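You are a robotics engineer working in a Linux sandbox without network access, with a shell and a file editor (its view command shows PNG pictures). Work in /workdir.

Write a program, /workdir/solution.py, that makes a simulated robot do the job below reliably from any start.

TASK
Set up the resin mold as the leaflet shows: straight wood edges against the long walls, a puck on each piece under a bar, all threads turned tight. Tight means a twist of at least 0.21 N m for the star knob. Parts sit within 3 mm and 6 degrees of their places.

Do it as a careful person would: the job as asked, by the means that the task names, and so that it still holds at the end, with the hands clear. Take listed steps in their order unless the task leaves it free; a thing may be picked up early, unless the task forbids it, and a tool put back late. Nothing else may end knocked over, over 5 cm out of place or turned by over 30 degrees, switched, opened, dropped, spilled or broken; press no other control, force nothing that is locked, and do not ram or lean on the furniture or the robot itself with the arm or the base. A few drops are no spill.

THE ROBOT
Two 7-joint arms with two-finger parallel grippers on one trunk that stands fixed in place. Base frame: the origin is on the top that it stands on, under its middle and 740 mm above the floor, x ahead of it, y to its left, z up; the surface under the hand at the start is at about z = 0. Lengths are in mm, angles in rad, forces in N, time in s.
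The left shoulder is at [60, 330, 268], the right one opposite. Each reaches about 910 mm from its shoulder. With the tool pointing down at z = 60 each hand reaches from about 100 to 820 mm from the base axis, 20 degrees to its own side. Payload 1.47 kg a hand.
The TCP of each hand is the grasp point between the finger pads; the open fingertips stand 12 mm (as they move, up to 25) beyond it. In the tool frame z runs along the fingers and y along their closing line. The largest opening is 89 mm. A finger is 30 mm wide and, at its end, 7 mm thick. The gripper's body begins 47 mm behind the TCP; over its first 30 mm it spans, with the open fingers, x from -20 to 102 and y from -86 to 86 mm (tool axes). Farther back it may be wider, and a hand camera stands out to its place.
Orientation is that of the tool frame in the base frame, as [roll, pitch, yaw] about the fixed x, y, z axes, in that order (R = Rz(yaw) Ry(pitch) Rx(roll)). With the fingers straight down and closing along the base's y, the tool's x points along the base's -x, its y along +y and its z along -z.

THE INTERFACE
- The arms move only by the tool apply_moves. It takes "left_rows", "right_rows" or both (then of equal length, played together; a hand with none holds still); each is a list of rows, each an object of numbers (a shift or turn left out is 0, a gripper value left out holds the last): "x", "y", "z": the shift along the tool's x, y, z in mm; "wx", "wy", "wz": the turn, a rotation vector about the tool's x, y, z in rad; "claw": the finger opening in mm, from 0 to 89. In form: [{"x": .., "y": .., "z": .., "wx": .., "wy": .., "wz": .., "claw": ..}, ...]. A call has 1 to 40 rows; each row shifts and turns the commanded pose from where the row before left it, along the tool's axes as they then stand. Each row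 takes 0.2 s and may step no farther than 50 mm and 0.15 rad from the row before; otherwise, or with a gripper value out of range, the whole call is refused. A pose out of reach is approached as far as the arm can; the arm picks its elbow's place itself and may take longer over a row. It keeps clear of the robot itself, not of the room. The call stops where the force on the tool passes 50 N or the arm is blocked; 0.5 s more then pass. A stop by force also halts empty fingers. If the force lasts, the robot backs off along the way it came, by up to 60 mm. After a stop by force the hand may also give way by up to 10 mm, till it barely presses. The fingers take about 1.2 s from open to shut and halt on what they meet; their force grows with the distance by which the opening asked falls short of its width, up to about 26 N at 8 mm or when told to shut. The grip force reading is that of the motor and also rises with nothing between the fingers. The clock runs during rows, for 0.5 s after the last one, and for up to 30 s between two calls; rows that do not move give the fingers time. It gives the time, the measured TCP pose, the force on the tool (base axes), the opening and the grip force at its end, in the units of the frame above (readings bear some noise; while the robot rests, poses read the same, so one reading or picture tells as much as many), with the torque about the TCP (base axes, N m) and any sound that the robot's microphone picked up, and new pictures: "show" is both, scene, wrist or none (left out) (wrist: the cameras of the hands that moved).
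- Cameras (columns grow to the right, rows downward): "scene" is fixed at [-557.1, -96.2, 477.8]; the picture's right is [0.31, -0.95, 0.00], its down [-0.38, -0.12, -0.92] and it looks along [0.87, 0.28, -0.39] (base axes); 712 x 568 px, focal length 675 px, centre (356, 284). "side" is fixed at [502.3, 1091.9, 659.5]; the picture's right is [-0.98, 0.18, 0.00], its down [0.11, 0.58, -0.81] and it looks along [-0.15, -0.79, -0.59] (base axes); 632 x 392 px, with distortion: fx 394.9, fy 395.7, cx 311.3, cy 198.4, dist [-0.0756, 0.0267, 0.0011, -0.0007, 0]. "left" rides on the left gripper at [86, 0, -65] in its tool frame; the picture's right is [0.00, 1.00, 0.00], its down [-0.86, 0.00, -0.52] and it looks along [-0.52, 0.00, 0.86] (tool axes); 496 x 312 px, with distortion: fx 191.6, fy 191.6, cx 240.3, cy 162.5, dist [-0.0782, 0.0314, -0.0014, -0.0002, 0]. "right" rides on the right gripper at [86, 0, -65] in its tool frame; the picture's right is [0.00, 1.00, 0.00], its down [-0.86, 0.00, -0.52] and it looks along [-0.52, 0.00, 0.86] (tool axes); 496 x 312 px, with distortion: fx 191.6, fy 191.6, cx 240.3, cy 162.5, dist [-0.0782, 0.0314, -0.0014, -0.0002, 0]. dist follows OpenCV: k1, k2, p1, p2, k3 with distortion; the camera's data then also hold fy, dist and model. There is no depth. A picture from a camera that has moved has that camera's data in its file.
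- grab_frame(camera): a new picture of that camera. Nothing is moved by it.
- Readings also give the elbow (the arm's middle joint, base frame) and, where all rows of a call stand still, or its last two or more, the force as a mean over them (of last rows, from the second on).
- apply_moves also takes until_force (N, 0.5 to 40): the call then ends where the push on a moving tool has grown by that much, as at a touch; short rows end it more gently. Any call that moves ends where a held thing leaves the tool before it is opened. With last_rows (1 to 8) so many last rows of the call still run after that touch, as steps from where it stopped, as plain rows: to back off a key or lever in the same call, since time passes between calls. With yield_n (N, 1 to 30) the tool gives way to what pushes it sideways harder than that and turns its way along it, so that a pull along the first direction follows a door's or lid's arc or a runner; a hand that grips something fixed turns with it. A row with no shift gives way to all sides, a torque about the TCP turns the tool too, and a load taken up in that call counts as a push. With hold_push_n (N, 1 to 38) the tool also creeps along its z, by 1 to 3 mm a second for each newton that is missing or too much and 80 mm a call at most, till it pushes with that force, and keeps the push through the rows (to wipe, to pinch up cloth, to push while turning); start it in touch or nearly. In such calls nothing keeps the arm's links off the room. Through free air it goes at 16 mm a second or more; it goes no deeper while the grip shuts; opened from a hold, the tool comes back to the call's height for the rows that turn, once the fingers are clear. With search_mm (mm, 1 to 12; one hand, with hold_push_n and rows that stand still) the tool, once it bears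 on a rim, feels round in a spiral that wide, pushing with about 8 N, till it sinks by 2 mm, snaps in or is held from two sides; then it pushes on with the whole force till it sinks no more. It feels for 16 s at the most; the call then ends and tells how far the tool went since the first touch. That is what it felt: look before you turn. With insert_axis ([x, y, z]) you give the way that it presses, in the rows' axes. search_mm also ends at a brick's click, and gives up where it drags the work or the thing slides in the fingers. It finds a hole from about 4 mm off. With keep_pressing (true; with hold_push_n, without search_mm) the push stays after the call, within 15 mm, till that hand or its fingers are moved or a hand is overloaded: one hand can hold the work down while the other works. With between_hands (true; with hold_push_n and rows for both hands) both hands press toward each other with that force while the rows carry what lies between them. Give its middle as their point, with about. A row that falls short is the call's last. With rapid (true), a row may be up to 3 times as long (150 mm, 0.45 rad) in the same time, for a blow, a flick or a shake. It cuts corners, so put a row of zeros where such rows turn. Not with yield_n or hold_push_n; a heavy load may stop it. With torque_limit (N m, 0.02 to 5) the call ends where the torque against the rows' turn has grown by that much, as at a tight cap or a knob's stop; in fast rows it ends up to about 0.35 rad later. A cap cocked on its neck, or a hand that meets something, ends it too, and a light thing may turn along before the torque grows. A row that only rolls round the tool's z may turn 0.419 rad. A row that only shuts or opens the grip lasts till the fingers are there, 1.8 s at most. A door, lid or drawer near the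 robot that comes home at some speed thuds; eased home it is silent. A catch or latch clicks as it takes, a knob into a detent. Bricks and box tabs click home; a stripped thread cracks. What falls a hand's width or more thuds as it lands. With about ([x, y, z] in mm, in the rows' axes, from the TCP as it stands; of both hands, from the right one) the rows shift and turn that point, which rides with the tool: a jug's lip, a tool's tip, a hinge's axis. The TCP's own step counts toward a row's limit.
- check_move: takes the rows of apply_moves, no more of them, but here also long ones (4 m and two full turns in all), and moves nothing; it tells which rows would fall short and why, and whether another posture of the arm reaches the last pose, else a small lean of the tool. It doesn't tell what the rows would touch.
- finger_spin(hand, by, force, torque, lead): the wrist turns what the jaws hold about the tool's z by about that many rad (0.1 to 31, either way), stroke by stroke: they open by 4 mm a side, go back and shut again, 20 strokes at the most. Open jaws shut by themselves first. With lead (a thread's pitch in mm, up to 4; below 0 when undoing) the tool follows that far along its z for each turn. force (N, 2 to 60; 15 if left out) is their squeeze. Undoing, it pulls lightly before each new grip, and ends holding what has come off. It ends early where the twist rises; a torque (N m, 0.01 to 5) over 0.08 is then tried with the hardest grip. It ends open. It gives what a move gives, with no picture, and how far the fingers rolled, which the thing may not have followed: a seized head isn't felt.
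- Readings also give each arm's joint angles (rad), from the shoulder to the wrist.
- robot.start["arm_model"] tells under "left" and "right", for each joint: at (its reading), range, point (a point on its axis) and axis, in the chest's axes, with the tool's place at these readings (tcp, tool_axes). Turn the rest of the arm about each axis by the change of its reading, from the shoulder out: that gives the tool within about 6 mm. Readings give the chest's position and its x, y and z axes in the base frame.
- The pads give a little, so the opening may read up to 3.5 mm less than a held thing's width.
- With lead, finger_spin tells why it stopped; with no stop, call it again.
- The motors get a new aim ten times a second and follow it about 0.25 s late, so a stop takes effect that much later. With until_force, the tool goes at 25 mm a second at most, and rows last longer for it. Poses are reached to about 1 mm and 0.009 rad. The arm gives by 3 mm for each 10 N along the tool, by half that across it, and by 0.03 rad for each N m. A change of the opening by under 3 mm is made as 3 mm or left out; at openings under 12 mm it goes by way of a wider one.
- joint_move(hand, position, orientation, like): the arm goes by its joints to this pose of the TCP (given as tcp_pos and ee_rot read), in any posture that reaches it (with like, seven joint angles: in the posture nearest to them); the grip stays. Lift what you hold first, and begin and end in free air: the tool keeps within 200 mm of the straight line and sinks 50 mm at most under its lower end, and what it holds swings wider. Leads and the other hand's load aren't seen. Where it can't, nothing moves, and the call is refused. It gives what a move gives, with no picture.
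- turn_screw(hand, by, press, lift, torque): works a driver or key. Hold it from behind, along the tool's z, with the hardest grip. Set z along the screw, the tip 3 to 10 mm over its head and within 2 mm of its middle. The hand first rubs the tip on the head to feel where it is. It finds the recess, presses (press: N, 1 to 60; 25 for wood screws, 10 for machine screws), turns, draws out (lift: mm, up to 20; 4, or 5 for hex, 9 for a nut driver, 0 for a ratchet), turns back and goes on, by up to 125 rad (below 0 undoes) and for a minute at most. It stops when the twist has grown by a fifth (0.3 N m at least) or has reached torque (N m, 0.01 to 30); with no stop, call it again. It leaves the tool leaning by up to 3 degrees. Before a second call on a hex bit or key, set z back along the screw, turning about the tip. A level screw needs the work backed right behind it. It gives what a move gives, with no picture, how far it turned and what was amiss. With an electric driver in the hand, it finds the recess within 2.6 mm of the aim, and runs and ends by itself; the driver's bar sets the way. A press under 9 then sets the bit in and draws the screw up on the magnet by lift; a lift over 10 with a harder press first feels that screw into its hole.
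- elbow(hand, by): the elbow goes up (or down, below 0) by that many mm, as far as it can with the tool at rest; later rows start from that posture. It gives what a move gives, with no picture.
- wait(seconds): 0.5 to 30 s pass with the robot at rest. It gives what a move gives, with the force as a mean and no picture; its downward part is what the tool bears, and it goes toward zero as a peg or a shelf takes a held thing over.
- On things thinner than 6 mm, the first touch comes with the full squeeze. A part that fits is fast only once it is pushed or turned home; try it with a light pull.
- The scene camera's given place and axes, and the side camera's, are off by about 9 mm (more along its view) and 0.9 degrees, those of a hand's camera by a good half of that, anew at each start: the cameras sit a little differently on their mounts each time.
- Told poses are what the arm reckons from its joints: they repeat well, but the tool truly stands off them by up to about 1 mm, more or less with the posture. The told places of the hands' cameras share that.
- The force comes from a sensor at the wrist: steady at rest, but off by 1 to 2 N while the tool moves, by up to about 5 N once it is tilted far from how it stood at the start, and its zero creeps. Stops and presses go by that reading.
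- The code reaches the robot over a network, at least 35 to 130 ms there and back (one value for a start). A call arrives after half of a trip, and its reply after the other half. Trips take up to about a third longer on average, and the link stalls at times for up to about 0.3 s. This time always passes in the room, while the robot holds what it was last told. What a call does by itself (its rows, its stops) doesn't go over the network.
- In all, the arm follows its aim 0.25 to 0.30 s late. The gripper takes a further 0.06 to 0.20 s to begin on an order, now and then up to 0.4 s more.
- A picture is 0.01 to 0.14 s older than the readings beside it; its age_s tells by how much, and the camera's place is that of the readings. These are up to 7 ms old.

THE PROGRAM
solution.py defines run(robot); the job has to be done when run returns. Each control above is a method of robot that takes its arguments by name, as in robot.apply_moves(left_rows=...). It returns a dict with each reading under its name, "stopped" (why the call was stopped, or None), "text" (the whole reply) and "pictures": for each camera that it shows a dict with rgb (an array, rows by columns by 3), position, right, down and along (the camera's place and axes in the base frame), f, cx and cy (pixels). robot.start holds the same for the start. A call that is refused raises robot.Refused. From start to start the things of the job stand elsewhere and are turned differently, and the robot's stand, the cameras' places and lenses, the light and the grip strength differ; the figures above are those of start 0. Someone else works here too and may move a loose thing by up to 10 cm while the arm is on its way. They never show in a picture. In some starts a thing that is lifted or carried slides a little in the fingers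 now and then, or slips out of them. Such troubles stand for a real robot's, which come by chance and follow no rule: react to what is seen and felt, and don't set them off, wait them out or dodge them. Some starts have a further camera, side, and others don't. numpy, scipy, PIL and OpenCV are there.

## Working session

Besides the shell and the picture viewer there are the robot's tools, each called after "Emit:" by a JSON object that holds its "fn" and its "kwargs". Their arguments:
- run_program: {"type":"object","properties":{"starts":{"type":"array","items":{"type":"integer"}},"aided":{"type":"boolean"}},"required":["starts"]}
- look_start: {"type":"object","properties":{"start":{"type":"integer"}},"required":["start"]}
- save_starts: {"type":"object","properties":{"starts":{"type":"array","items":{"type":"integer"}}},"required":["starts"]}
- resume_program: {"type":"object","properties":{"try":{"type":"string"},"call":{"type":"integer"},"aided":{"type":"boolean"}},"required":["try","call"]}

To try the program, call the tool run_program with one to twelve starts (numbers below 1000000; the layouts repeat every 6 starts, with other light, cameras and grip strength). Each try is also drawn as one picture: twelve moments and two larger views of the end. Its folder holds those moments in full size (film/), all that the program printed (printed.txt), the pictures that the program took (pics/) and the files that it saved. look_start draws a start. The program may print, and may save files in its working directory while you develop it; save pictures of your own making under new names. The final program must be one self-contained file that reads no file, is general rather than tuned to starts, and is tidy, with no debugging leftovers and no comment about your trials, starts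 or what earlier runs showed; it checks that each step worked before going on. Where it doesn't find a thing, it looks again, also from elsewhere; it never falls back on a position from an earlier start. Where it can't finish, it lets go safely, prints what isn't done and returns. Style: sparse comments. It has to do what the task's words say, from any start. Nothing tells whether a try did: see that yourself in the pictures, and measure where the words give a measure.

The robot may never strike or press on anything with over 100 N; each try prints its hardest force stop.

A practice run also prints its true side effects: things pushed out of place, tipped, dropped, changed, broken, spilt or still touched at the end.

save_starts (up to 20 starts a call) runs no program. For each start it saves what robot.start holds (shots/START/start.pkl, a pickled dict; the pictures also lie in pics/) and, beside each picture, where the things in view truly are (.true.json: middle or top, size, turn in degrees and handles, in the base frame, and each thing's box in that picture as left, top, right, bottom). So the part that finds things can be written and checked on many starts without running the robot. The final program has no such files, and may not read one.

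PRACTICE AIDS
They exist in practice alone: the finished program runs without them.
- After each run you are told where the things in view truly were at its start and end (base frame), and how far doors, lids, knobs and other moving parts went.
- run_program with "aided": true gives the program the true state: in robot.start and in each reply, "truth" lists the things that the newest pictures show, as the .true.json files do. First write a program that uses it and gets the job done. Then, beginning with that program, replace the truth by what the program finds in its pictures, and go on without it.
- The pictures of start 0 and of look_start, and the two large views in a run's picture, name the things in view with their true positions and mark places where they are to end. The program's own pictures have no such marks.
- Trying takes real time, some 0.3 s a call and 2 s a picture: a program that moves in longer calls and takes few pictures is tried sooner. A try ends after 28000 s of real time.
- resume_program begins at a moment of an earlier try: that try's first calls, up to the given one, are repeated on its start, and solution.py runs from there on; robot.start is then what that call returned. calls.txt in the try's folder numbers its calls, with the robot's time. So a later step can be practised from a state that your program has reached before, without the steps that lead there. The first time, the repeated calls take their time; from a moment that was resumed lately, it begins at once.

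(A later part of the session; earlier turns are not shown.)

```bash
cd /workdir; cat src/m1_geo.py src/m2_kin.py
```

```text
"""Sets up the resin mold: walls, wood, pucks, bars and star knobs. Lengths in mm."""
import itertools
import re
from functools import reduce

import cv2
import numpy as np
from scipy import ndimage
from scipy.sparse.csgraph import dijkstra
from scipy.spatial.transform import Rotation as Rot


class Trouble(Exception):
    """A step did not work out and may be tried again."""


# ---------------------------------------------------------------- geometry

def norm(v):
    return np.sqrt(np.einsum("...i,...i", v, v))


def unit(v):
    return v / np.maximum(norm(v), 1e-9)[..., None]


def rz(a):
    c, s, o = np.cos(a), np.sin(a), np.zeros_like(a, float)
    return np.stack([c, -s, o, s, c, o, o, o, o + 1], -1).reshape(np.shape(a) + (3, 3))


def ry(a):
    c, s, o = np.cos(a), np.sin(a), np.zeros_like(a, float)
    return np.stack([c, o, s, o, o + 1, o, -s, o, c], -1).reshape(np.shape(a) + (3, 3))


def frame(R, p=(0, 0, 0)):
    T = np.eye(4)
    T[:3, :3], T[:3, 3] = R, p
    return T


def at(x=0.0, y=0.0, z=0.0, yaw=0.0):
    return frame(rz(yaw), (x, y, z))


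def twist(v):
    return frame(Rot.from_rotvec(v[3:]).as_matrix(), v[:3])


def inv(T):
    return frame(T[:3, :3].T, -T[:3, :3].T @ T[:3, 3])


def apply(T, P):
    return P @ T[:3, :3].T + T[:3, 3]


def between(A, B):
    D = inv(A) @ B
    return np.r_[D[:3, 3], Rot.from_matrix(D[:3, :3]).as_rotvec()]


def yaw_of(T):
    return np.arctan2(T[1, 0], T[0, 0])


def lifted(P, z):
    return np.concatenate([P, np.full(P.shape[:-1] + (1,), float(z))], -1)


def beyond(*excess):
    """Signed distance from a solid, given how far points lie outside it in each direction."""
    return np.sqrt(sum(np.maximum(d, 0) ** 2 for d in excess)) + np.minimum(reduce(np.maximum, excess), 0)


def box_distance(P, half, height):
    return beyond(abs(P[..., 0]) - half[0], abs(P[..., 1]) - half[1], abs(P[..., 2] - height / 2) - height / 2)


def post_distance(P, x, y, radius, top):
    return beyond(np.sqrt((P[..., 0] - x) ** 2 + (P[..., 1] - y) ** 2) - radius, P[..., 2] - top)


def ball_gaps(C, r, D, s):
    """Clearance of each ball (C, r) from the balls (D, s), for many postures."""
    square = norm(C)[:, None] ** 2 + norm(D)[..., None] ** 2 - 2 * D @ C.swapaxes(1, 2)
    return (np.sqrt(abs(square)) - s[:, None]).min(1) - r


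def grid(low, high, cell):
    return np.stack(np.meshgrid(*[np.arange(a, b, cell) for a, b in zip(low, high)], indexing="ij"), -1)


def rectangle(length, width):
    return np.array([[-1, -1], [1, -1], [1, 1], [-1, 1]]) * [length / 2, width / 2]


def circle(radius, count=24):
    a = np.linspace(0, 2 * np.pi, count, endpoint=False)
    return radius * np.c_[np.cos(a), np.sin(a)]


def rim(polygon, step):
    """Points along a counterclockwise polygon and their outward normals."""
    points, normals = [], []
    for a, b in zip(polygon, np.roll(polygon, -1, 0)):
        count = max(1, int(norm(b - a) / step))
        for t in (np.arange(count) + 1) / (count + 1):
            points.append(a + t * (b - a))
            normals.append(unit(b - a)[::-1] * [1, -1])
    return np.array(points), np.array(normals)


# ---------------------------------------------------------------- the kit

class Kind:
    def __init__(self, name, colour, outline, height, ways, holes=(), bore=3.6, foot=0):
        self.name, self.colour, self.outline, self.height = name, colour, outline, height
        self.ways = ways  # orientations that look alike; 0 for round parts
        self.foot = foot  # height at which the outline begins
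        self.half = abs(outline).max(0)
        self.points, self.normals = rim(outline, 2 if self.half[1] < 30 else 3)
        self.bores = np.array([p + (x, 0) for x in holes for p in circle(bore, 16)]).reshape(-1, 2)
        self.bore_normals = np.tile(-circle(1, 16), (len(holes), 1))
        cells = grid(0.8 - self.half, self.half, 1.5 if self.half[1] < 30 else 10).reshape(-1, 2)
        depth, turned = (np.array([cv2.pointPolygonTest(np.float32(outline), p, True) for p in (s * cells).tolist()])
                         for s in (1, -1))
        self.inside = cells[depth > 2]
        self.notches = cells[(depth < -1) & (turned > 1.5)]

    def turns(self):
        count = self.ways or 12
        return [at(yaw=2 * np.pi * i / count) for i in range(count)]

    def distance(self, P):
        if self.ways:
            return box_distance(P, self.half, self.height)
        return beyond(norm(P[..., :2]) - self.half[0], abs(P[..., 2] - self.height / 2) - self.height / 2)


def grooved_wall():
    notches = [[(x + 6.5, 10), (x + 6.5, 5), (x - 6.5, 5), (x - 6.5, 10)] for x in (112, 0, -112)]
    return np.array([(-128, -10), (128, -10), (128, 10), *sum(notches, []), (-128, 10)], float)


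def live_edge(widths):
    x = np.r_[-49, np.arange(-45, 46, 5), 49]
    y = np.r_[widths[0], widths, widths[-1]] - 20.5
    return np.array([(-49, -20.5), (49, -20.5), *zip(x[::-1], y[::-1])])


BASE = Kind("base", "white", rectangle(280, 180), 14.5, 2)
LONG = Kind("long wall", "blue", grooved_wall(), 40, 1, (-56, 56))
CROSS = Kind("cross wall", "blue", rectangle(124, 12), 40, 2)
WALNUT = Kind("walnut piece", "brown", live_edge(
    [31.4, 30.4, 30.3, 31, 31.8, 32.2, 32.3, 32.7, 34, 36.6, 39.2, 40.4, 40.5, 39.9, 39.2, 39, 39, 38.1, 36.5]), 24, 1)
MAPLE = Kind("maple piece", "tan", live_edge(
    [32.8, 34, 36, 38.5, 40.4, 40.8, 40.5, 39.6, 39.2, 39.2, 38.8, 37.4, 35.5, 33, 31.4, 30.6, 31.2, 31.8, 32.4]), 24, 1)
PUCK = Kind("puck", "red", circle(12.5), 16, 0)
BAR = Kind("clamp bar", "white", rectangle(168, 24), 10, 2, (-68, 68))
KNOB = Kind("star knob", "black", circle(14.6), 20, 0, (0,), bore=3.0, foot=8)

STUDS = [(x, y) for x in (-56, 56) for y in (-68, 68)]
STUD_TOP = 79

# The leaflet's steps: each kind and its places on the base, whose +y points to the leaflet.
STEPS = [
    (LONG, [at(0, 68, 15, np.pi), at(0, -68, 15)]),
    (CROSS, [at(x, 0, 15, np.pi / 2) for x in (0, -112, 112)]),
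    (WALNUT, [at(x, -37.5, 15) for x in (-56, 56)]),
    (MAPLE, [at(x, 37.5, 15, np.pi) for x in (-56, 56)]),
    (PUCK, [at(x, y, 39) for x in (-56, 56) for y in (-40, 40)]),
    (BAR, [at(x, 0, 55, np.pi / 2) for x in (-56, 56)]),
    (KNOB, [at(x, y, 65) for x, y in STUDS]),
]


# ---------------------------------------------------------------- the robot's shape

UPPER = np.array([52.5, 0, 293.0])
FORE = np.array([-77.5, 0, 342.5])
HAND = np.array([-76.0, 0, 246.8])
FLIP = np.diag([-1.0, -1.0, 1.0])
DOWN = np.diag([1.0, -1.0, -1.0])
CAMERA = frame(ry(-0.543) @ rz(np.pi / 2), (85.7, 0, -65.2))
OPEN = 89.0

# Capsules of the left arm: link, both ends, radius.
LINKS = [
    (0, (0, 0, -110), (0, 20, 0), 46), (1, (0, -72, 0), (0, -72, 95), 46), (1, (0, -36, 105), (0, 0, 115), 46),
    (1, (0, 0, 150), (0, 0, 220), 45), (2, (-30, -8, -40), (0, -20, 0), 45), (3, (0, 55, 0), (-77.5, 35, 70), 44),
    (3, (-77.5, 0, 100), (-77.5, 0, 170), 42), (4, (0, 20, -140), (0, 40, -110), 36),
    (4, (0, 40, -75), (0, 40, 0), 35), (5, (0, -25, 0), (-76, 0, 0), 43), (5, (-76, 0, 35), (-76, 0, 100), 41)]


def reach_of_tips(opening):
    return np.sqrt(54.7 ** 2 - (opening / 2 - 9.5) ** 2) - 30


def hand_balls(opening):
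    """The gripper as balls (x, y, z, radius) in the tool frame."""
    tip, y = reach_of_tips(opening), opening / 2
    side = [(x, y + 3.5, tip - z, 3.5) for x in np.linspace(-12, 12, 5) for z in (3, 9, 16, 24, 33, 42)]
    side += [(x, y + r, tip - z, r) for x in (-3, 3) for z, r in ((17, 6), (24, 6), (32, 6), (43, 7.5), (58, 13))]
    side += [(x, 37 + 0.81 * y, tip - z, 12) for x in (-6, 6) for z in (68, 80)]
    side += [(0, 45, -88, 18), (0, 24, -68, 24), (0, 16, -100, 33), (0, 12, -130, 35)]
    side += [(-46, 9, z, 17) for z in (-91, -109)]
    middle = [(0, 0, -68, 24), (91, 0, -81, 25), (60, 0, -105, 10)]
    return np.vstack([side, np.array(side) * [1, -1, 1, 1], middle])


class Chain:
    def __init__(self, start, hand):
        model = start["arm_model"][hand]
        self.shoulder = np.add(model["point"][0], start["chest position"])
        self.range = np.array(model["range"])
        up = np.sign(model["axis"][0][2])
        self.sign = np.array([up, 1, up, 1, up, 1, up])
        balls = [(link, p * [1, -up, 1], r) for link, a, b, r in LINKS
                 for p in np.linspace(a, b, 2 + int(norm(np.subtract(a, b)) / 45))]
        self.link, self.centre, self.radius = map(np.array, zip(*balls))

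    def frames(self, q):
        q = np.asarray(q) * self.sign
        R, axes = np.eye(3), []
        for j in range(7):
            R = R @ (ry if j % 2 else rz)(q[..., j])
            axes.append(R)
        elbow = self.shoulder + axes[2] @ UPPER
        wrist = elbow + axes[3] @ FORE
        return axes, elbow, wrist, wrist + axes[5] @ HAND, R @ FLIP

    def pose(self, q):
        p, R = self.frames(q)[3:]
        return frame(R, p)

    def balls(self, Q, hand):
        """Centres and radii of the balls of the arm and of the given hand, for many postures."""
        axes, elbow, wrist, p, R = self.frames(Q)
        origins = [0 * elbow + self.shoulder, elbow, wrist]
        parts = [origins[k // 2][:, None] + self.centre[self.link == k] @ axes[k].swapaxes(1, 2) for k in range(6)]
        parts.append(p[:, None] + hand[:, :3] @ R.swapaxes(1, 2))
        return np.concatenate(parts, 1), np.r_[self.radius, hand[:, 3]]

    def postures(self, T, count=120):
        """The postures that reach a tool pose, sampled over the last joint."""
        q7 = np.linspace(-2.85, 2.85, count)
        R6 = T[:3, :3] @ FLIP @ rz(-q7)
        reach = T[:3, 3] - R6 @ HAND - self.shoulder
        l1, l2 = norm(UPPER), norm(FORE)
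        bend = (norm(reach) ** 2 - l1 ** 2 - l2 ** 2) / (2 * l1 * l2)
        keep = abs(bend) < 0.985
        q7, R6, u = q7[keep], R6[keep], unit(reach[keep])
        q4 = np.arccos(bend[keep]) + np.arctan2(UPPER[0], UPPER[2]) - np.arctan2(FORE[0], FORE[2])
        w = unit(UPPER + ry(q4) @ FORE)
        fore = ry(q4)[..., 2]
        along = (fore * w).sum(-1)
        across = fore - along[:, None] * w
        lean = (R6[..., 1] * u).sum(-1)
        e1 = R6[..., 1] - lean[:, None] * u
        cos = -along * lean / np.maximum(norm(across) * norm(e1), 1e-9)
        e1, across = unit(e1), unit(across)
        found = []
        for side in (1, -1):
            n = cos[:, None] * e1 + side * np.sqrt(np.clip(1 - cos ** 2, 0, 1))[:, None] * np.cross(u, e1)
            R3 = np.stack([u, n, np.cross(u, n)], -1) @ np.stack([w, across, np.cross(w, across)], -2)
            M = (R3 @ ry(q4)).swapaxes(1, 2) @ R6
            q5, q6 = np.arctan2(-M[:, 0, 1], M[:, 1, 1]), np.arctan2(-M[:, 2, 0], M[:, 2, 2])
            for s in (1, -1):
                q1 = np.arctan2(s * R3[:, 1, 2], s * R3[:, 0, 2])
                q2 = s * np.arccos(np.clip(R3[:, 2, 2], -1, 1))
                q3 = np.arctan2(s * R3[:, 2, 1], -s * R3[:, 2, 0])
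                found.append((np.stack([q1, q2, q3, q4, q5, q6, q7], -1) * self.sign)[abs(cos) <= 1])
        Q = np.concatenate(found)
        return Q[(self.slack(Q) > 0.2) & (abs(Q[:, 2]) < 1.9) & (abs(Q[:, 4]) < 1.9)]

    def folded(self, radius, z):
        """The plain posture with the tool straight down, so far ahead of the shoulder and so high."""
        wrist = np.array([radius + HAND[0], z + HAND[2] - self.shoulder[2]])
        l1, l2 = norm(UPPER), norm(FORE)
        bend = np.arccos((wrist @ wrist - l1 ** 2 - l2 ** 2) / (2 * l1 * l2))
        q2 = np.arctan2(*wrist) - np.arctan2(l2 * np.sin(bend), l1 + l2 * np.cos(bend)) - np.arctan2(*UPPER[::2])
        q4 = bend + np.arctan2(*UPPER[::2]) - np.arctan2(*FORE[::2])
        return np.array([0, q2, 0, q4, 0, np.pi - q2 - q4, 0])

    def slack(self, q):
        return np.minimum(q - self.range[:, 0], self.range[:, 1] - q).min(-1)

    def jacobian(self, q):
        axes, elbow, wrist, p, R = self.frames(q)
        pivots = [self.shoulder] * 3 + [elbow, wrist, wrist, p]
        columns = []
        for j in range(7):
            axis = axes[j][..., 1 if j % 2 else 2] * self.sign[j]
            columns.append(np.concatenate([np.cross(axis, p - pivots[j]) / 300, axis], -1))
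        return np.stack(columns, -1), p, R

    def follow(self, q, T):
        """The posture that a short straight move to T leads to."""
        for _ in range(3):
            J, p, R = self.jacobian(q)
            turn = Rot.from_matrix(T[:3, :3] @ R.swapaxes(-1, -2)).as_rotvec()
            error = np.concatenate([(T[:3, 3] - p) / 300, turn], -1)
            Jt = J.swapaxes(-1, -2)
            q = q + (Jt @ np.linalg.solve(J @ Jt + 1e-4 * np.eye(6), error[..., None]))[..., 0]
        return q
```

```bash
cd /workdir; cat src/m3_vision.py src/m4_world.py
```

```text
# ---------------------------------------------------------------- pictures

class View:
    """A hand camera's picture, with its colours judged against the green table."""

    def __init__(self, picture, arm):
        axes = np.array([picture["right"], picture["down"], picture["along"]]).T
        self.told = frame(Rot.from_matrix(axes).as_matrix(), picture["position"])
        self.tool = self.told @ inv(CAMERA)
        self.hand, self.mount = arm.name, arm.mount
        self.lens = [picture[k] for k in ("f", "cx", "cy")] + list(picture["dist"][:4])
        self.rgb = np.float32(picture["rgb"])
        self.clear = self.past_fingers(arm.opening)
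        smooth = cv2.GaussianBlur(self.rgb, (0, 0), 0.6) + 6
        r, g, b = np.moveaxis(smooth, -1, 0)
        table = (g > 1.05 * r) & (g > 1.08 * b) & (g > 60) & (r > 0.65 * g) & (b > 0.62 * g)
        if table.mean() > 0.04:
            arm.green = np.median(smooth[table], 0)
        self.colours = colour_masks(np.log(smooth / arm.green))

    @property
    def pose(self):
        return self.told @ twist(self.mount)

    def project(self, P, pose=None):
        X = apply(inv(self.pose if pose is None else pose), P)
        f, cx, cy, k1, k2, p1, p2 = self.lens
        x, y = np.moveaxis(X[..., :2] / np.maximum(X[..., 2:], 1e-3), -1, 0).clip(-5, 5)
        r2 = x * x + y * y
        g = 1 + k1 * r2 + k2 * r2 * r2
        return np.stack([f * (x * g + 2 * p1 * x * y + p2 * (r2 + 2 * x * x)) + cx,
                         f * (y * g + 2 * p2 * x * y + p1 * (r2 + 2 * y * y)) + cy], -1)

    def past_fingers(self, opening):
        mask = np.ones(self.rgb.shape[:2], np.uint8)
        tip, y = reach_of_tips(opening), opening / 2
        for side in (1, -1):
            corners = [(x, side * (y + dy), tip + dz) for x in (-17, 17)
                       for dy, dz in ((-2, 2), (9, 2), (-2, -45), (32, -60))]
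            u = self.project(np.array(corners), CAMERA @ twist(self.mount))
            cv2.fillConvexPoly(mask, cv2.convexHull(np.int32(u.round())), 0)
        mask[:2] = mask[-2:] = mask[:, :2] = mask[:, -2:] = 0
        return mask

    def closeness(self, xy):
        """How well table places are seen: 1 from 300 mm right above."""
        eye = self.pose[:3, 3]
        return (300 * eye[2] / (norm(xy - eye[:2]) ** 2 + eye[2] ** 2)) ** 3

    def sees(self, P):
        return sample(self.clear, self.project(P), cv2.INTER_NEAREST) > 0

    def shows(self, colour, u):
        return sample(self.colours[colour] * self.clear, u, cv2.INTER_NEAREST)


def sample(image, u, how=cv2.INTER_LINEAR):
    flat = np.float32(u).reshape(-1, 2)
    padded = np.pad(flat, ((0, -len(flat) % 512 + 512), (0, 0))).reshape(-1, 512, 2)
    values = cv2.remap(image, padded, None, how).reshape(-1, *image.shape[2:])
    return values[:len(flat)].reshape(u.shape[:-1] + image.shape[2:])


def colour_masks(logs):
    red, light, blue = logs[..., 0] - logs[..., 1], logs[..., 1], logs[..., 2] - logs[..., 1]
    wood = (red > 0.16) & (red < 0.68) & (red - blue > 0.15)
    grey = (red > 0.09) & (red < 0.33) & (blue > 0.04) & (blue < 0.28)
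    masks = {
        "green": (red > -0.17) & (red < 0.09) & (abs(blue) < 0.11) & (light > -0.7),
        "blue": (red < -0.1) & (blue > 0.24),
        "red": red > 0.68,
        "tan": wood & (light - 3 * blue > -0.2),
        "brown": wood & (light - 3 * blue < 0.15),
        "white": grey & (light > -0.25),
        "shade": (red < 0) & (light < -0.42),
        "black": (grey & (light < -0.12)) | ((light < -0.95) & (abs(red - 0.1) < 0.22) & (abs(blue) < 0.25)),
    }
    return {name: np.uint8(mask) for name, mask in masks.items()}


# ---------------------------------------------------------------- fitting outlines

def edge_matches(view, kind, T, reach, top_only=False):
    """Model points of the kind at pose T, the edges found near them, and the edges' normals."""
    eye = apply(inv(T), view.pose[:3, 3])
    facing = ((eye[:2] - kind.points) * kind.normals).sum(1) > 0
    P = np.r_[np.c_[kind.points, np.where(facing, kind.foot, kind.height)], lifted(kind.bores, kind.height)]
    N = lifted(np.r_[kind.normals, kind.bore_normals], 0)
    bore = np.arange(len(P)) >= len(facing)
    u = view.project(apply(T, P))
    n = unit(view.project(apply(T, P + 0.1 * np.cross(N, [0, 0, 1]))) - u)[:, ::-1] * [1, -1]
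    n *= np.sign(((view.project(apply(T, P + 0.1 * N)) - u) * n).sum(1))[:, None]
    s = np.arange(-reach - 3, reach + 3.1, 0.5)
    line = u[:, None] + s[:, None] * n[:, None]
    profile = sample(view.rgb, line)
    step = norm(profile[:, 4:] - profile[:, :-4])
    own = view.shows(kind.colour, line)
    outside = view.shows("green", line) if kind is BASE else sample(view.clear, line, cv2.INTER_NEAREST) > own
    valid = own[:, :-10] & (outside[:, 10:] | bore[:, None])
    score = step[:, 3:-3] * valid * np.exp(-0.5 * (s[5:-5] / reach) ** 2)
    peak = score.argmax(1)[:, None] + np.arange(7)
    strength = np.take_along_axis(step, peak, 1)
    weight = np.maximum(strength - 0.4 * strength.max(1, keepdims=True), 1e-6)
    offset = (weight * s[peak + 2]).sum(1) / weight.sum(1)
    good = (score.max(1) > 10) & (abs(strength.argmax(1) - 3) <= 1)
    if top_only:
        good[:len(facing)] &= ~facing
    return P[good], (u + offset[:, None] * n)[good], n[good]


def robust_fit(model, count, kinds, sigma, reaches, top_only=False):
    """Fits x, with a prior about zero, so that the outlines lie on the pictures' edges.

    model(x) lists (view, camera pose, part pose). Returns x, its spread and the count of matching points.
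    """
    x, sigma = np.zeros(count), np.asarray(sigma, float)
    for reach in reaches:
        matches = []
        for kind, (view, camera, T) in zip(kinds, model(x)):
            matches.append(edge_matches(view, kind, view.pose @ inv(camera) @ T, reach, top_only))

        def misfit(y):
            return np.concatenate([((view.project(apply(T, P), camera) - u) * n).sum(1)
                                   for (view, camera, T), (P, u, n) in zip(model(y), matches)])

        r0 = misfit(x)
        J = np.stack([(misfit(x + 1e-3 * d) - r0) * 1e3 for d in np.diag(sigma)], 1)
        dx = np.zeros(count)
        for scale in np.geomspace(reach, max(0.4, reach / 5), 6):
            w = 1 / (1 + ((r0 + J @ dx) / scale) ** 2) ** 2
            H = (J.T * w) @ J + np.eye(count)
            dx = -np.linalg.solve(H, (J.T * w) @ r0 + x / np.maximum(sigma, 1e-9))
        x = x + dx * sigma
    return x, np.sqrt(np.diag(np.linalg.inv(H))) * sigma, int((abs(r0 + J @ dx) < 0.8).sum())


def fit_pose(views, kind, T, sigma, reaches, top_only=False):
    """Refines the pose T; sigma says how far it may shift and turn along its own axes."""
    x, spread, count = robust_fit(lambda y: [(v, v.pose, T @ twist(y)) for v in views], 6,
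                                  [kind] * len(views), sigma, reaches, top_only)
    return T @ twist(x), spread, count


def calibrate(views, base, arms):
    """Finds how each camera sits on its hand, and the base's pose, from the base's outline."""
    first = {arm.name: 3 + 6 * i for i, arm in enumerate(arms)}
    old = np.concatenate([np.zeros(3)] + [arm.mount for arm in arms])

    def model(y):
        T = base @ at(y[0], y[1], 0, y[2])
        return [(v, v.told @ twist((old + y)[first[v.hand]:][:6]), T) for v in views]

    sigma = [10, 10, 0.05] + [6, 6, 10, 0.012, 0.012, 0.012] * len(arms)
    x, spread, count = robust_fit(model, len(sigma), [BASE] * len(views), sigma, (12, 8, 4, 2, 2), True)
    for arm in arms:
        arm.mount[:] = (old + x)[first[arm.name]:][:6]
    return base @ at(x[0], x[1], 0, x[2]), spread, count


# ---------------------------------------------------------------- finding parts

def evidence(views, colour, cells, heights):
    """From -1 where the table shows through, to 1 where something of that colour fills the heights."""
    pro, contra = np.zeros((2,) + cells.shape[:-1])
    for view in views:
        weight = view.closeness(cells)
        near = weight > 0.01
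        u = np.stack([view.project(lifted(cells[near], z)) for z in heights])
        empty = view.shows("green", u).max(0) | view.shows("shade", u[-1])
        pro[near] += weight[near] * (view.shows(colour, u).min(0) > empty)
        contra[near] += weight[near] * empty
    return (pro - contra) / (pro + contra + 0.01)


def stencil(polygon, yaw, cell, border):
    half = int((norm(polygon).max() + border) / cell) + 3
    image = np.zeros((8 * half + 4,) * 2, np.uint8)
    cv2.fillPoly(image, [np.int32(((polygon @ rz(yaw)[:2, :2].T)[:, ::-1] / cell + half) * 4 + 2)], 1)
    outside = cv2.distanceTransform(1 - image, cv2.DIST_L2, 3) * cell / 4
    inner, ring = (cv2.resize(np.float32(m), (2 * half + 1,) * 2, interpolation=cv2.INTER_AREA)
                   for m in (image, (outside > cell / 2) & (outside < border)))
    return inner / inner.sum() - ring / ring.sum()


def best_matches(field, stencils):
    """The best score at each cell over the stencils' turns, and that turn."""
    best, turn = np.full(field.shape, -9, np.float32), np.zeros(field.shape)
    for yaw, kernel in stencils:
        score = cv2.filter2D(np.float32(field), -1, kernel, borderType=cv2.BORDER_CONSTANT)
        turn[score > best] = yaw
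        best = np.maximum(best, score)
    return best, turn


def detect(views, kind, region, taken):
    """Lists (score, pose) of likely parts of the kind in a region of the table, the best first.

    taken(points) tells which places are filled by known things.
    """
    cell = 5 if kind is BASE else 2
    heights = np.linspace(kind.foot + 2, kind.height - 1, 3)
    coarse = grid(*region, 5)
    likely = (evidence(views, kind.colour, coarse, heights[2:]) > 0) & ~taken(lifted(coarse, 1))
    span = 2 * np.pi / kind.ways if kind.ways else 1e-3
    stencils = [(a, stencil(kind.outline, a, cell, 3.5 * cell)) for a in np.arange(0, span, 1.6 * cell / kind.half[0])]
    found = []
    for box in ndimage.find_objects(ndimage.label(ndimage.binary_dilation(likely, iterations=4))[0]):
        if likely[box].sum() * 25 < 0.8 * kind.half.prod():
            continue
        cells = grid(coarse[box][0, 0], coarse[box][-1, -1], cell)
        field = np.where(taken(lifted(cells, 1)), -0.5, evidence(views, kind.colour, cells, heights))
        best, turn = best_matches(field, stencils)
        while best.max() > 0.6:
            i = np.unravel_index(best.argmax(), best.shape)
            found.append((float(best[i]), at(*cells[i], 0, turn[i])))
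            best[kind.distance(apply(inv(found[-1][1]), lifted(cells, 1))) < kind.half[1]] = -9
    return sorted(found, key=lambda f: -f[0])


def shares(view, kind, T):
    """The shares of a part's top that are in view, that show its colour, and that show bare table."""
    P = apply(T, lifted(kind.inside, kind.height))
    seen, u = view.sees(P), view.project(P)
    return [seen.mean()] + [view.shows(c, u).sum() / max(seen.sum(), 1) for c in (kind.colour, "green")]


def right_way_round(views, kind, T):
    """T or its half turn, whichever has the notches where the pictures show them."""
    if kind.ways != 1:
        return T
    vote = 0
    for view in views:
        top, gone, kept = (apply(T, lifted(P, kind.height)) for P in (kind.inside, kind.notches, -kind.notches))
        both = view.sees(gone) & view.sees(kept)
        if both.any() and view.sees(top).any():
            colour = np.median(sample(view.rgb, view.project(top[view.sees(top)])), 0)
            odd = [norm(sample(view.rgb, view.project(P[both])) - colour).clip(0, 60).sum() for P in (gone, kept)]
            vote += view.closeness(T[:2, 3]) * (odd[0] - odd[1])
    return T if vote >= 0 else T @ at(yaw=np.pi)


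def find_leaflet(views, base):
    """The pose of the leaflet's lower edge, with +y toward its back."""
    cells = grid(base[:2, 3] - 560, base[:2, 3] + 560, 5)
    field = evidence(views, "white", cells, [6])
    field[BASE.distance(apply(inv(base), lifted(cells, 1))) < 8] = -1
    local = lifted(grid((-260, -260), (261, 261), 5), 0)

    def kernel(yaw):
        x, y, _ = np.moveaxis(local @ rz(yaw), -1, 0)
        sheet, front = (abs(x) < 212) & (y > 0) & (y < 16), (abs(x) < 212) & (y < 0) & (y > -16)
        flanks = (abs(abs(x) - 228) < 14) & (abs(y - 4) < 12)
        return yaw, np.float32(sheet / sheet.sum() - 0.7 * front / front.sum() - 0.3 * flanks / flanks.sum())

    yaws = yaw_of(base) + np.add.outer([0, np.pi], np.arange(-0.5, 0.5, 0.02)).ravel()
    best, turn = best_matches(field, map(kernel, yaws))
    away = ((cells - base[:2, 3]) * np.stack([-np.sin(turn), np.cos(turn)], -1)).sum(-1)
    best[(away < 70) | (away > 350)] = -9
    i = np.unravel_index(best.argmax(), best.shape)
    return at(*cells[i], 0, turn[i]) if best[i] > 1.1 else None


# ---------------------------------------------------------------- obstacles

class Part:
    def __init__(self, kind, pose):
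        self.kind, self.pose = kind, pose
        self.sure = False
        self.slot = None


def headroom(P, room):
    """Distance to the room's wall and the shelf on it, for points that far from the wall."""
    return np.minimum(room, 0.86 * (570 + 0.6 * room - P[..., 2]))


class World:
    """What is known to be in the way. Until the leaflet is found, only the air over seen table is free."""
    LOW, HIGH, CELL = np.array([-500.0, -1100.0, 0.0]), np.array([1200.0, 1100.0, 330.0]), 10.0

    def __init__(self, shoulders):
        self.shoulders = shoulders
        self.parts = []
        self.base = self.leaflet = self.wall = self.clutter = self.unknown = None
        self.cells = grid(self.LOW[:2], self.HIGH[:2], self.CELL)
        self.bare = np.zeros(self.cells.shape[:2], bool)
        self.inset = np.zeros(self.cells.shape[:2])
        self.surveying = True

    def map_table(self, views):
        """Marks where the table was seen bare, and how far each cell lies inside its outline."""
        self.bare = np.any([v.shows("green", v.project(lifted(self.cells, 0))) for v in views], 0)
        wide = ndimage.binary_opening(self.bare, np.ones((4, 4)))
        labels, count = ndimage.label(ndimage.binary_dilation(wide, iterations=3))
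        sizes = np.bincount(labels.ravel())
        seen = wide & (sizes[labels] > 0.2 * sizes[1:].max(initial=1))
        feet = [s[:2] + circle(64) for s in self.shoulders]
        if self.leaflet is None:
            feet += [view.tool[:2, 3] + circle(130) for view in views[:2]]
        hull = cv2.convexHull(np.float32(np.vstack([self.cells[seen], *feet])))[:, 0]
        sides = np.roll(hull, -1, 0) - hull
        normals = unit(sides)[:, ::-1] * [1, -1]
        self.inset = ((hull * normals).sum(1) - self.cells @ normals.T).min(-1)
        if self.leaflet is not None:
            back = normals[np.argmax(norm(sides) * (normals @ self.leaflet[:2, 1] > 0.85))]
            self.wall = np.r_[back, (hull @ back).max()]

    def map_clutter(self, views):
        """Whatever stands on the table unexplained is an obstacle as high as it hides the table."""
        ground = lifted(self.cells, 1)
        known = np.min([self.stand_distance(ground), self.leaflet_distance(ground) - 8, self.kit_distance(ground)], 0)
        i, j = np.nonzero(~self.bare & (self.inset > 0) & (known > 14))
        heights = np.arange(0, self.HIGH[2], self.CELL)
        P = np.stack([lifted(self.cells[i, j], z + 5) for z in heights], 1)
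        hidden = ~np.any([v.shows("green", v.project(P)) for v in views], 0) & (heights < 260)
        filled = np.zeros(self.bare.shape + heights.shape, bool)
        filled[i, j] = np.cumprod(hidden, 1)
        self.unknown = filled[..., 0]
        self.clutter = ndimage.distance_transform_edt(~filled, self.CELL) - 9

    def move_base(self, pose):
        for part in self.parts:
            if part.slot is not None:
                part.pose = pose @ twist(between(self.base, part.pose))
        self.base = pose

    def stand_distance(self, P):
        d = [post_distance(P, -5, 0, 18, 1000), post_distance(P, 0, 0, 47, 105),
             box_distance(P - [-20, 0, 78], (92, 29), 29)]
        for x, y, _ in self.shoulders:
            d += [post_distance(P, x, y, 47, 200), post_distance(P, x, y, 64, 12),
                  box_distance(P - [x - 60, y, 0], (40, 28), 60)]
        return np.min(d, 0)

    def leaflet_distance(self, P):
        X = apply(inv(self.leaflet), P)
        face = X[..., 2] * np.cos(1.08) - X[..., 1] * np.sin(1.08)
        return np.maximum(box_distance(X - [0, 130, 0], (216, 132), 275), face - 3)

    def kit_distance(self, P, skip=()):
        X = apply(inv(self.base), P)
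        return np.min([BASE.distance(X), post_distance(abs(X), *STUDS[-1], 3, STUD_TOP)]
                      + [p.kind.distance(apply(inv(p.pose), P)) for p in self.parts if p not in skip], 0)

    def taken(self, P):
        near = np.min([self.stand_distance(P), self.leaflet_distance(P), self.kit_distance(P)], 0)
        return (near < 1.5) | (self.lookup(self.inset, P, 0) <= 0)

    def lookup(self, field, P, outside):
        index = ((P - self.LOW) / self.CELL).reshape(-1, 3).T[:field.ndim]
        return ndimage.map_coordinates(field, index, order=1, cval=outside).reshape(P.shape[:-1])

    def distance(self, P, skip=()):
        """Distance of points to all that stands on or behind the table."""
        if self.clutter is None:
            own = np.max([190 - norm(P[..., :2] - s[:2]) for s in self.shoulders], 0)
            air = np.minimum(P[..., 2] - 280, headroom(P, self.lookup(self.inset, P, 0)))
            return np.minimum(self.stand_distance(P), np.maximum(air, 2 * own))
        d = np.min([self.stand_distance(P), headroom(P, self.wall[2] - P[..., :2] @ self.wall[:2]),
                    self.leaflet_distance(P), self.lookup(self.clutter, P, 999)], 0)
        low = P[..., 2] < 180
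        d[low] = np.minimum(d[low], self.kit_distance(P[low], skip))
        return d
```

```bash
cd /workdir; cat src/m5_arm.py
```

```text
# ---------------------------------------------------------------- arms

AXES = ("x", "y", "z", "wx", "wy", "wz")


def tool_pose(p, yaw, tilt=0.0):
    """Fingers down, the camera toward yaw and raised by tilt."""
    return frame(rz(yaw) @ DOWN @ ry(tilt), p)


class Arm:
    def __init__(self, robot, name):
        self.robot, self.name = robot, name
        self.chain = Chain(robot.start, name)
        self.mount = np.zeros(6)
        self.bias = np.zeros(3)  # of the read position, against that told with pictures
        self.green = np.array([115.0, 140.0, 112.0])
        self.world = self.other = self.held = self.in_hand = None
        self.read(robot.start)

    def read(self, reply, expected=None):
        """Takes in the readings. The aim is an estimate of the commanded pose, from which rows count."""
        self.q = np.array(reply[f"{self.name}_joint angles"])
        self.pose = frame(Rot.from_euler("xyz", reply[f"{self.name}_ee_rot"]).as_matrix(),
                          reply[f"{self.name}_tcp_pos"] - self.bias)
        miss = np.zeros(6) if expected is None else between(self.pose, expected)
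        self.aim = self.pose @ twist(miss / 2 * (norm(miss[:3]) < 3))
        self.opening = float(np.clip(reply[f"{self.name}_gripper_width"], 0, OPEN))
        self.force = np.array(reply[f"{self.name}_wrist_force"])
        return reply

    # Planning

    def hand_gap(self, T, opening, skip=()):
        balls = hand_balls(opening)
        P = apply(T, balls[:, :3])
        shoulders = [post_distance(P, x, y, 56, z + 50) for x, y, z in self.world.shoulders]
        return (np.min([self.world.distance(P, skip), *shoulders], 0) - balls[:, 3]).min()

    def outer_balls(self):
        balls = hand_balls(self.opening)
        balls = np.r_[balls[balls[:, 3] > 9], [(0, s * (self.opening / 2 + 4), z, 16) for s in (1, -1) for z in (8, -15)]]
        if self.held is None:
            return balls
        kind = self.held.kind
        r = max(kind.half[1], kind.height / 2) * 1.15
        x = np.linspace(-1, 1, 1 + int(kind.half[0] / 12)) * max(kind.half[0] - r / 2, 0) * bool(kind.ways)
        P = apply(self.in_hand, np.c_[x, 0 * x, 0 * x + kind.height / 2])
        return np.r_[balls, np.c_[P, 0 * x + r]]

    def gaps(self, Q, hand=False, other=False):
        """Clearances of the arm's links in each posture; on request also of the hand, and from the other arm."""
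        balls = self.outer_balls()
        C, r = self.chain.balls(Q, balls)
        link = np.r_[self.chain.link, np.full(len(balls), 6)]
        free = (link > 0) & (hand | (link < 6))
        world = np.minimum(self.world.distance(C[:, free], (self.held,)), C[:, free, 2]) - r[free]
        gaps = [np.where(mine, world, 999) for mine in (link[free] < 6, link[free] == 6)]
        for near, far in ((link < 2, link > 4), (link == 3, link > 5)):
            gaps.append(ball_gaps(C[:, far], r[far], C[:, near], r[near]))
        if other:
            gaps.append(ball_gaps(C, r, *self.other.chain.balls(self.other.q[None], self.other.outer_balls())))
        return np.stack([gap.min(1) for gap in gaps], 1)

    def gap(self, Q, hand=False, other=False):
        return self.gaps(Q, hand, other).min(1)

    def apart(self, Q, others):
        """For each posture of the other arm, its least clearance from this arm in the postures Q."""
        C, r = self.chain.balls(Q, self.outer_balls())
        D, s = self.other.chain.balls(others, self.other.outer_balls())
        return np.array([ball_gaps(C, r, d[None], s).min() for d in D])

    def parks(self):
        """Free postures with the hand drawn in high, in the sector where the arm is now."""
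        turns = np.arange(-2.6, 1.5, 0.25)
        Q = np.array([[self.chain.folded(radius, 325) + [turn, 0, 0, 0, 0, 0, np.clip(self.q[6], -1.5, 1.5)]
                       for radius in (230, 320)] for turn in turns])
        free = self.gap(Q.reshape(-1, 7), True).reshape(-1, 2) > 25
        sectors = ndimage.label(free.any(1))[0]
        x, y, _ = self.pose[:3, 3] - self.chain.shoulder
        own = sectors[np.argmin(abs(turns - self.chain.sign[0] * np.arctan2(y, x)) + 9 * (sectors == 0))]
        return Q[free & (sectors == own)[:, None]]

    def strain(self, Q):
        """Cost of postures that are near a joint's end, near a singularity or far from the present one."""
        weakest = np.linalg.svd(self.chain.jacobian(Q)[0], compute_uv=False)[:, -1]
        elbow = self.chain.frames(Q)[1] - self.chain.shoulder
        return (3 * np.maximum(0, 0.6 - self.chain.slack(Q)) + 8 * np.maximum(0, 0.3 - weakest)
                + (297 - elbow[:, 2]) / 150 + 0.3 * Q[:, 2] ** 2 + 0.1 * norm(Q - self.q))

    def trace(self, Q, poses):
        """The postures along straight moves through the poses, and the least clearance on the way."""
        track = [Q]
        for A, B in zip(poses, poses[1:]):
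            v = between(A, B)
            for t in np.linspace(0, 1, 2 + int(norm(v[:3]) / 35 + norm(v[3:]) / 0.3))[1:]:
                track.append(self.chain.follow(track[-1], A @ twist(v * t)))
        track = np.array(track)
        gap = self.gap(track.reshape(-1, 7)).reshape(len(track), -1).min(0)
        smooth = (self.chain.slack(track).min(0) > 0.2) & (abs(np.diff(track, axis=0, prepend=Q[None])).max((0, 2)) < 0.45)
        arrived = norm(self.chain.frames(track[-1])[3] - poses[-1][:3, 3]) < 1
        return track, np.where(smooth & arrived, gap, -99)

    def station(self, poses, other=False):
        """The best posture at poses[0] for going on through the rest, as (cost, track), or None."""
        Q = self.chain.postures(poses[0])
        if not len(Q) or not len(self.chain.postures(poses[-1], 40)):
            return None
        Q = Q[self.chain.frames(Q)[1][:, 2] > 250]
        if not len(Q):
            return None
        gap = self.gap(Q, other=other)
        cost = self.strain(Q) + crowding(gap)
        Q = Q[np.argsort(np.where(gap > 10, cost, np.inf))[:(gap > 10).sum()][:48:4]]
        if not len(Q):
            return None
        track, gap = self.trace(Q, poses)
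        cost = np.where(gap > 10, self.strain(Q) + crowding(gap), np.inf)
        return (cost.min(), track[:, cost.argmin()]) if np.isfinite(cost.min()) else None

    def passable(self, a, b):
        Q = np.linspace(a, b, 3 + int(abs(b - a) @ [26, 26, 18, 18, 12, 12, 5]))
        p, R = self.chain.frames(Q)[3:]
        straight = norm(p - np.linspace(p[0], p[-1], len(p))).max() < 150
        level = p[:, 2].min() > min(p[0, 2], p[-1, 2]) - 35 and R[:, 2, 2].max() < max(R[0, 2, 2], R[-1, 2, 2]) + 0.3
        if not (straight and level):
            return False
        gaps = self.gaps(Q, True, True)
        return (gaps > np.linspace(*np.minimum(gaps[[0, -1]], 19), len(Q)) - 4).all()

    def route(self, goal):
        """Postures to pass through on the way to the goal, from a lazily checked roadmap, or None."""
        ends = np.array([self.q, goal])
        if self.passable(*ends):
            return [goal]
        rng = np.random.default_rng(0)
        seeds = [ends]
        for _ in range(5):
            seeds.append(np.array([self.chain.follow(q, at(z=50) @ self.chain.pose(q)) for q in seeds[-1]]))
        seeds = np.array(seeds)
        for count in (100, 400):
            t = rng.uniform(-0.1, 1.1, (count, 7)) * 0.4 + rng.uniform(0, 0.6, (count, 1))
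            a, b = (seeds[rng.integers(len(seeds), size=count), k] for k in (0, 1))
            mixed = a + t * (b - a)
            folded = np.array([self.chain.folded(*rng.uniform((200, 260), (420, 400))) for _ in mixed])
            folded[:, 0] = mixed[:, 0] + mixed[:, 2] * np.cos(mixed[:, 1])
            folded[:, 6] = mixed[:, 6]
            mixed += rng.normal(size=(count, 7)) * rng.uniform(0, count / 400, (count, 1))
            Q = np.r_[seeds[1:].reshape(-1, 7), np.linspace(*ends, 7)[1:-1], mixed, folded[::2]]
            Q = np.r_[ends, Q[(self.chain.slack(Q) > 0.15) & (self.gap(Q, True, True) > 20)]]
            length = norm((Q[:, None] - Q) * [1, 1, 0.8, 0.8, 0.6, 0.6, 0.3])
            length = 0.4 + length + 0.15 * length ** 2
            checked = {}
            while len(checked) < 3 * count:
                parent = dijkstra(length, indices=0, return_predecessors=True)[1]
                if parent[1] < 0:
                    break
                path = [1]
                while path[0]:
                    path.insert(0, parent[path[0]])
                for i, j in zip(path, path[1:]):
                    if (i, j) not in checked:
                        checked[i, j] = self.passable(Q[i], Q[j])
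                    if not checked[i, j]:
                        length[i, j] = length[j, i] = 0
                        break
                else:
                    return list(Q[path[1:]])
        return None

    # Moving

    def call(self, control, **arguments):
        try:
            return getattr(self.robot, control)(**arguments)
        except self.robot.Refused as error:
            raise Trouble(f"{control} was refused: {error}") from error

    def rows(self, rows, **options):
        reply = self.call("apply_moves", **{f"{self.name}_rows": rows}, **options)
        expected = reduce(np.matmul, [twist([row.get(k, 0) for k in AXES]) for row in rows], self.aim)
        self.read(reply, None if reply["stopped"] else expected)
        return reply

    def move(self, *poses, size=25.0, **options):
        """Goes straight through the poses, in steps of the given sizes; returns why it stopped early, or None."""
        rows = []
        for A, B, step in zip((self.aim, *poses), poses, np.broadcast_to(size, len(poses))):
            v = between(A, B)
            count = max(1, int(np.ceil(max(norm(v[:3]) / step, norm(v[3:]) / 0.12))))
            v /= count
            rows += [dict(zip(AXES, [*Rot.from_rotvec(-i * v[3:]).apply(v[:3]).tolist(), *v[3:].tolist()]))
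                     for i in range(count)]
        for i in range(0, len(rows), 40):
            stopped = self.rows(rows[i:i + 40], **options)["stopped"]
            if stopped:
                return stopped
        return None

    def glide(self, *poses, size=25.0):
        stopped = self.move(*poses, size=size)
        if stopped or norm(between(self.pose, poses[-1])[:3]) > 4:
            raise Trouble(f"the {self.name} arm did not arrive: {stopped}")

    def claw(self, opening):
        self.rows([{"claw": float(opening)}, {}])

    def travel(self, goal):
        for _ in range(3):
            route = self.route(goal)
            if not route:
                raise Trouble(f"the {self.name} arm finds no free way")
            for q in route:
                T = self.chain.pose(q)
                reply = self.read(self.call("joint_move", hand=self.name, position=T[:3, 3].tolist(), like=q.tolist(),
                                            orientation=Rot.from_matrix(T[:3, :3]).as_euler("xyz").tolist()))
                if reply["stopped"]:
                    raise Trouble(f"the {self.name} arm was stopped: {reply['stopped']}")
                if abs(self.q - q).max() > 0.35:
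                    break
            if norm(between(self.pose, self.chain.pose(goal)) * [1, 1, 1, 100, 100, 100]) < 5:
                return
        raise Trouble(f"the {self.name} arm did not arrive")

    def look(self):
        view = View(self.rows([{}], show="wrist")["pictures"][self.name], self)
        self.bias += 0.3 * (self.pose - view.tool)[:3, 3]
        return view


def crowding(gap):
    return (np.maximum(0, 50 - gap) / 20) ** 2
```

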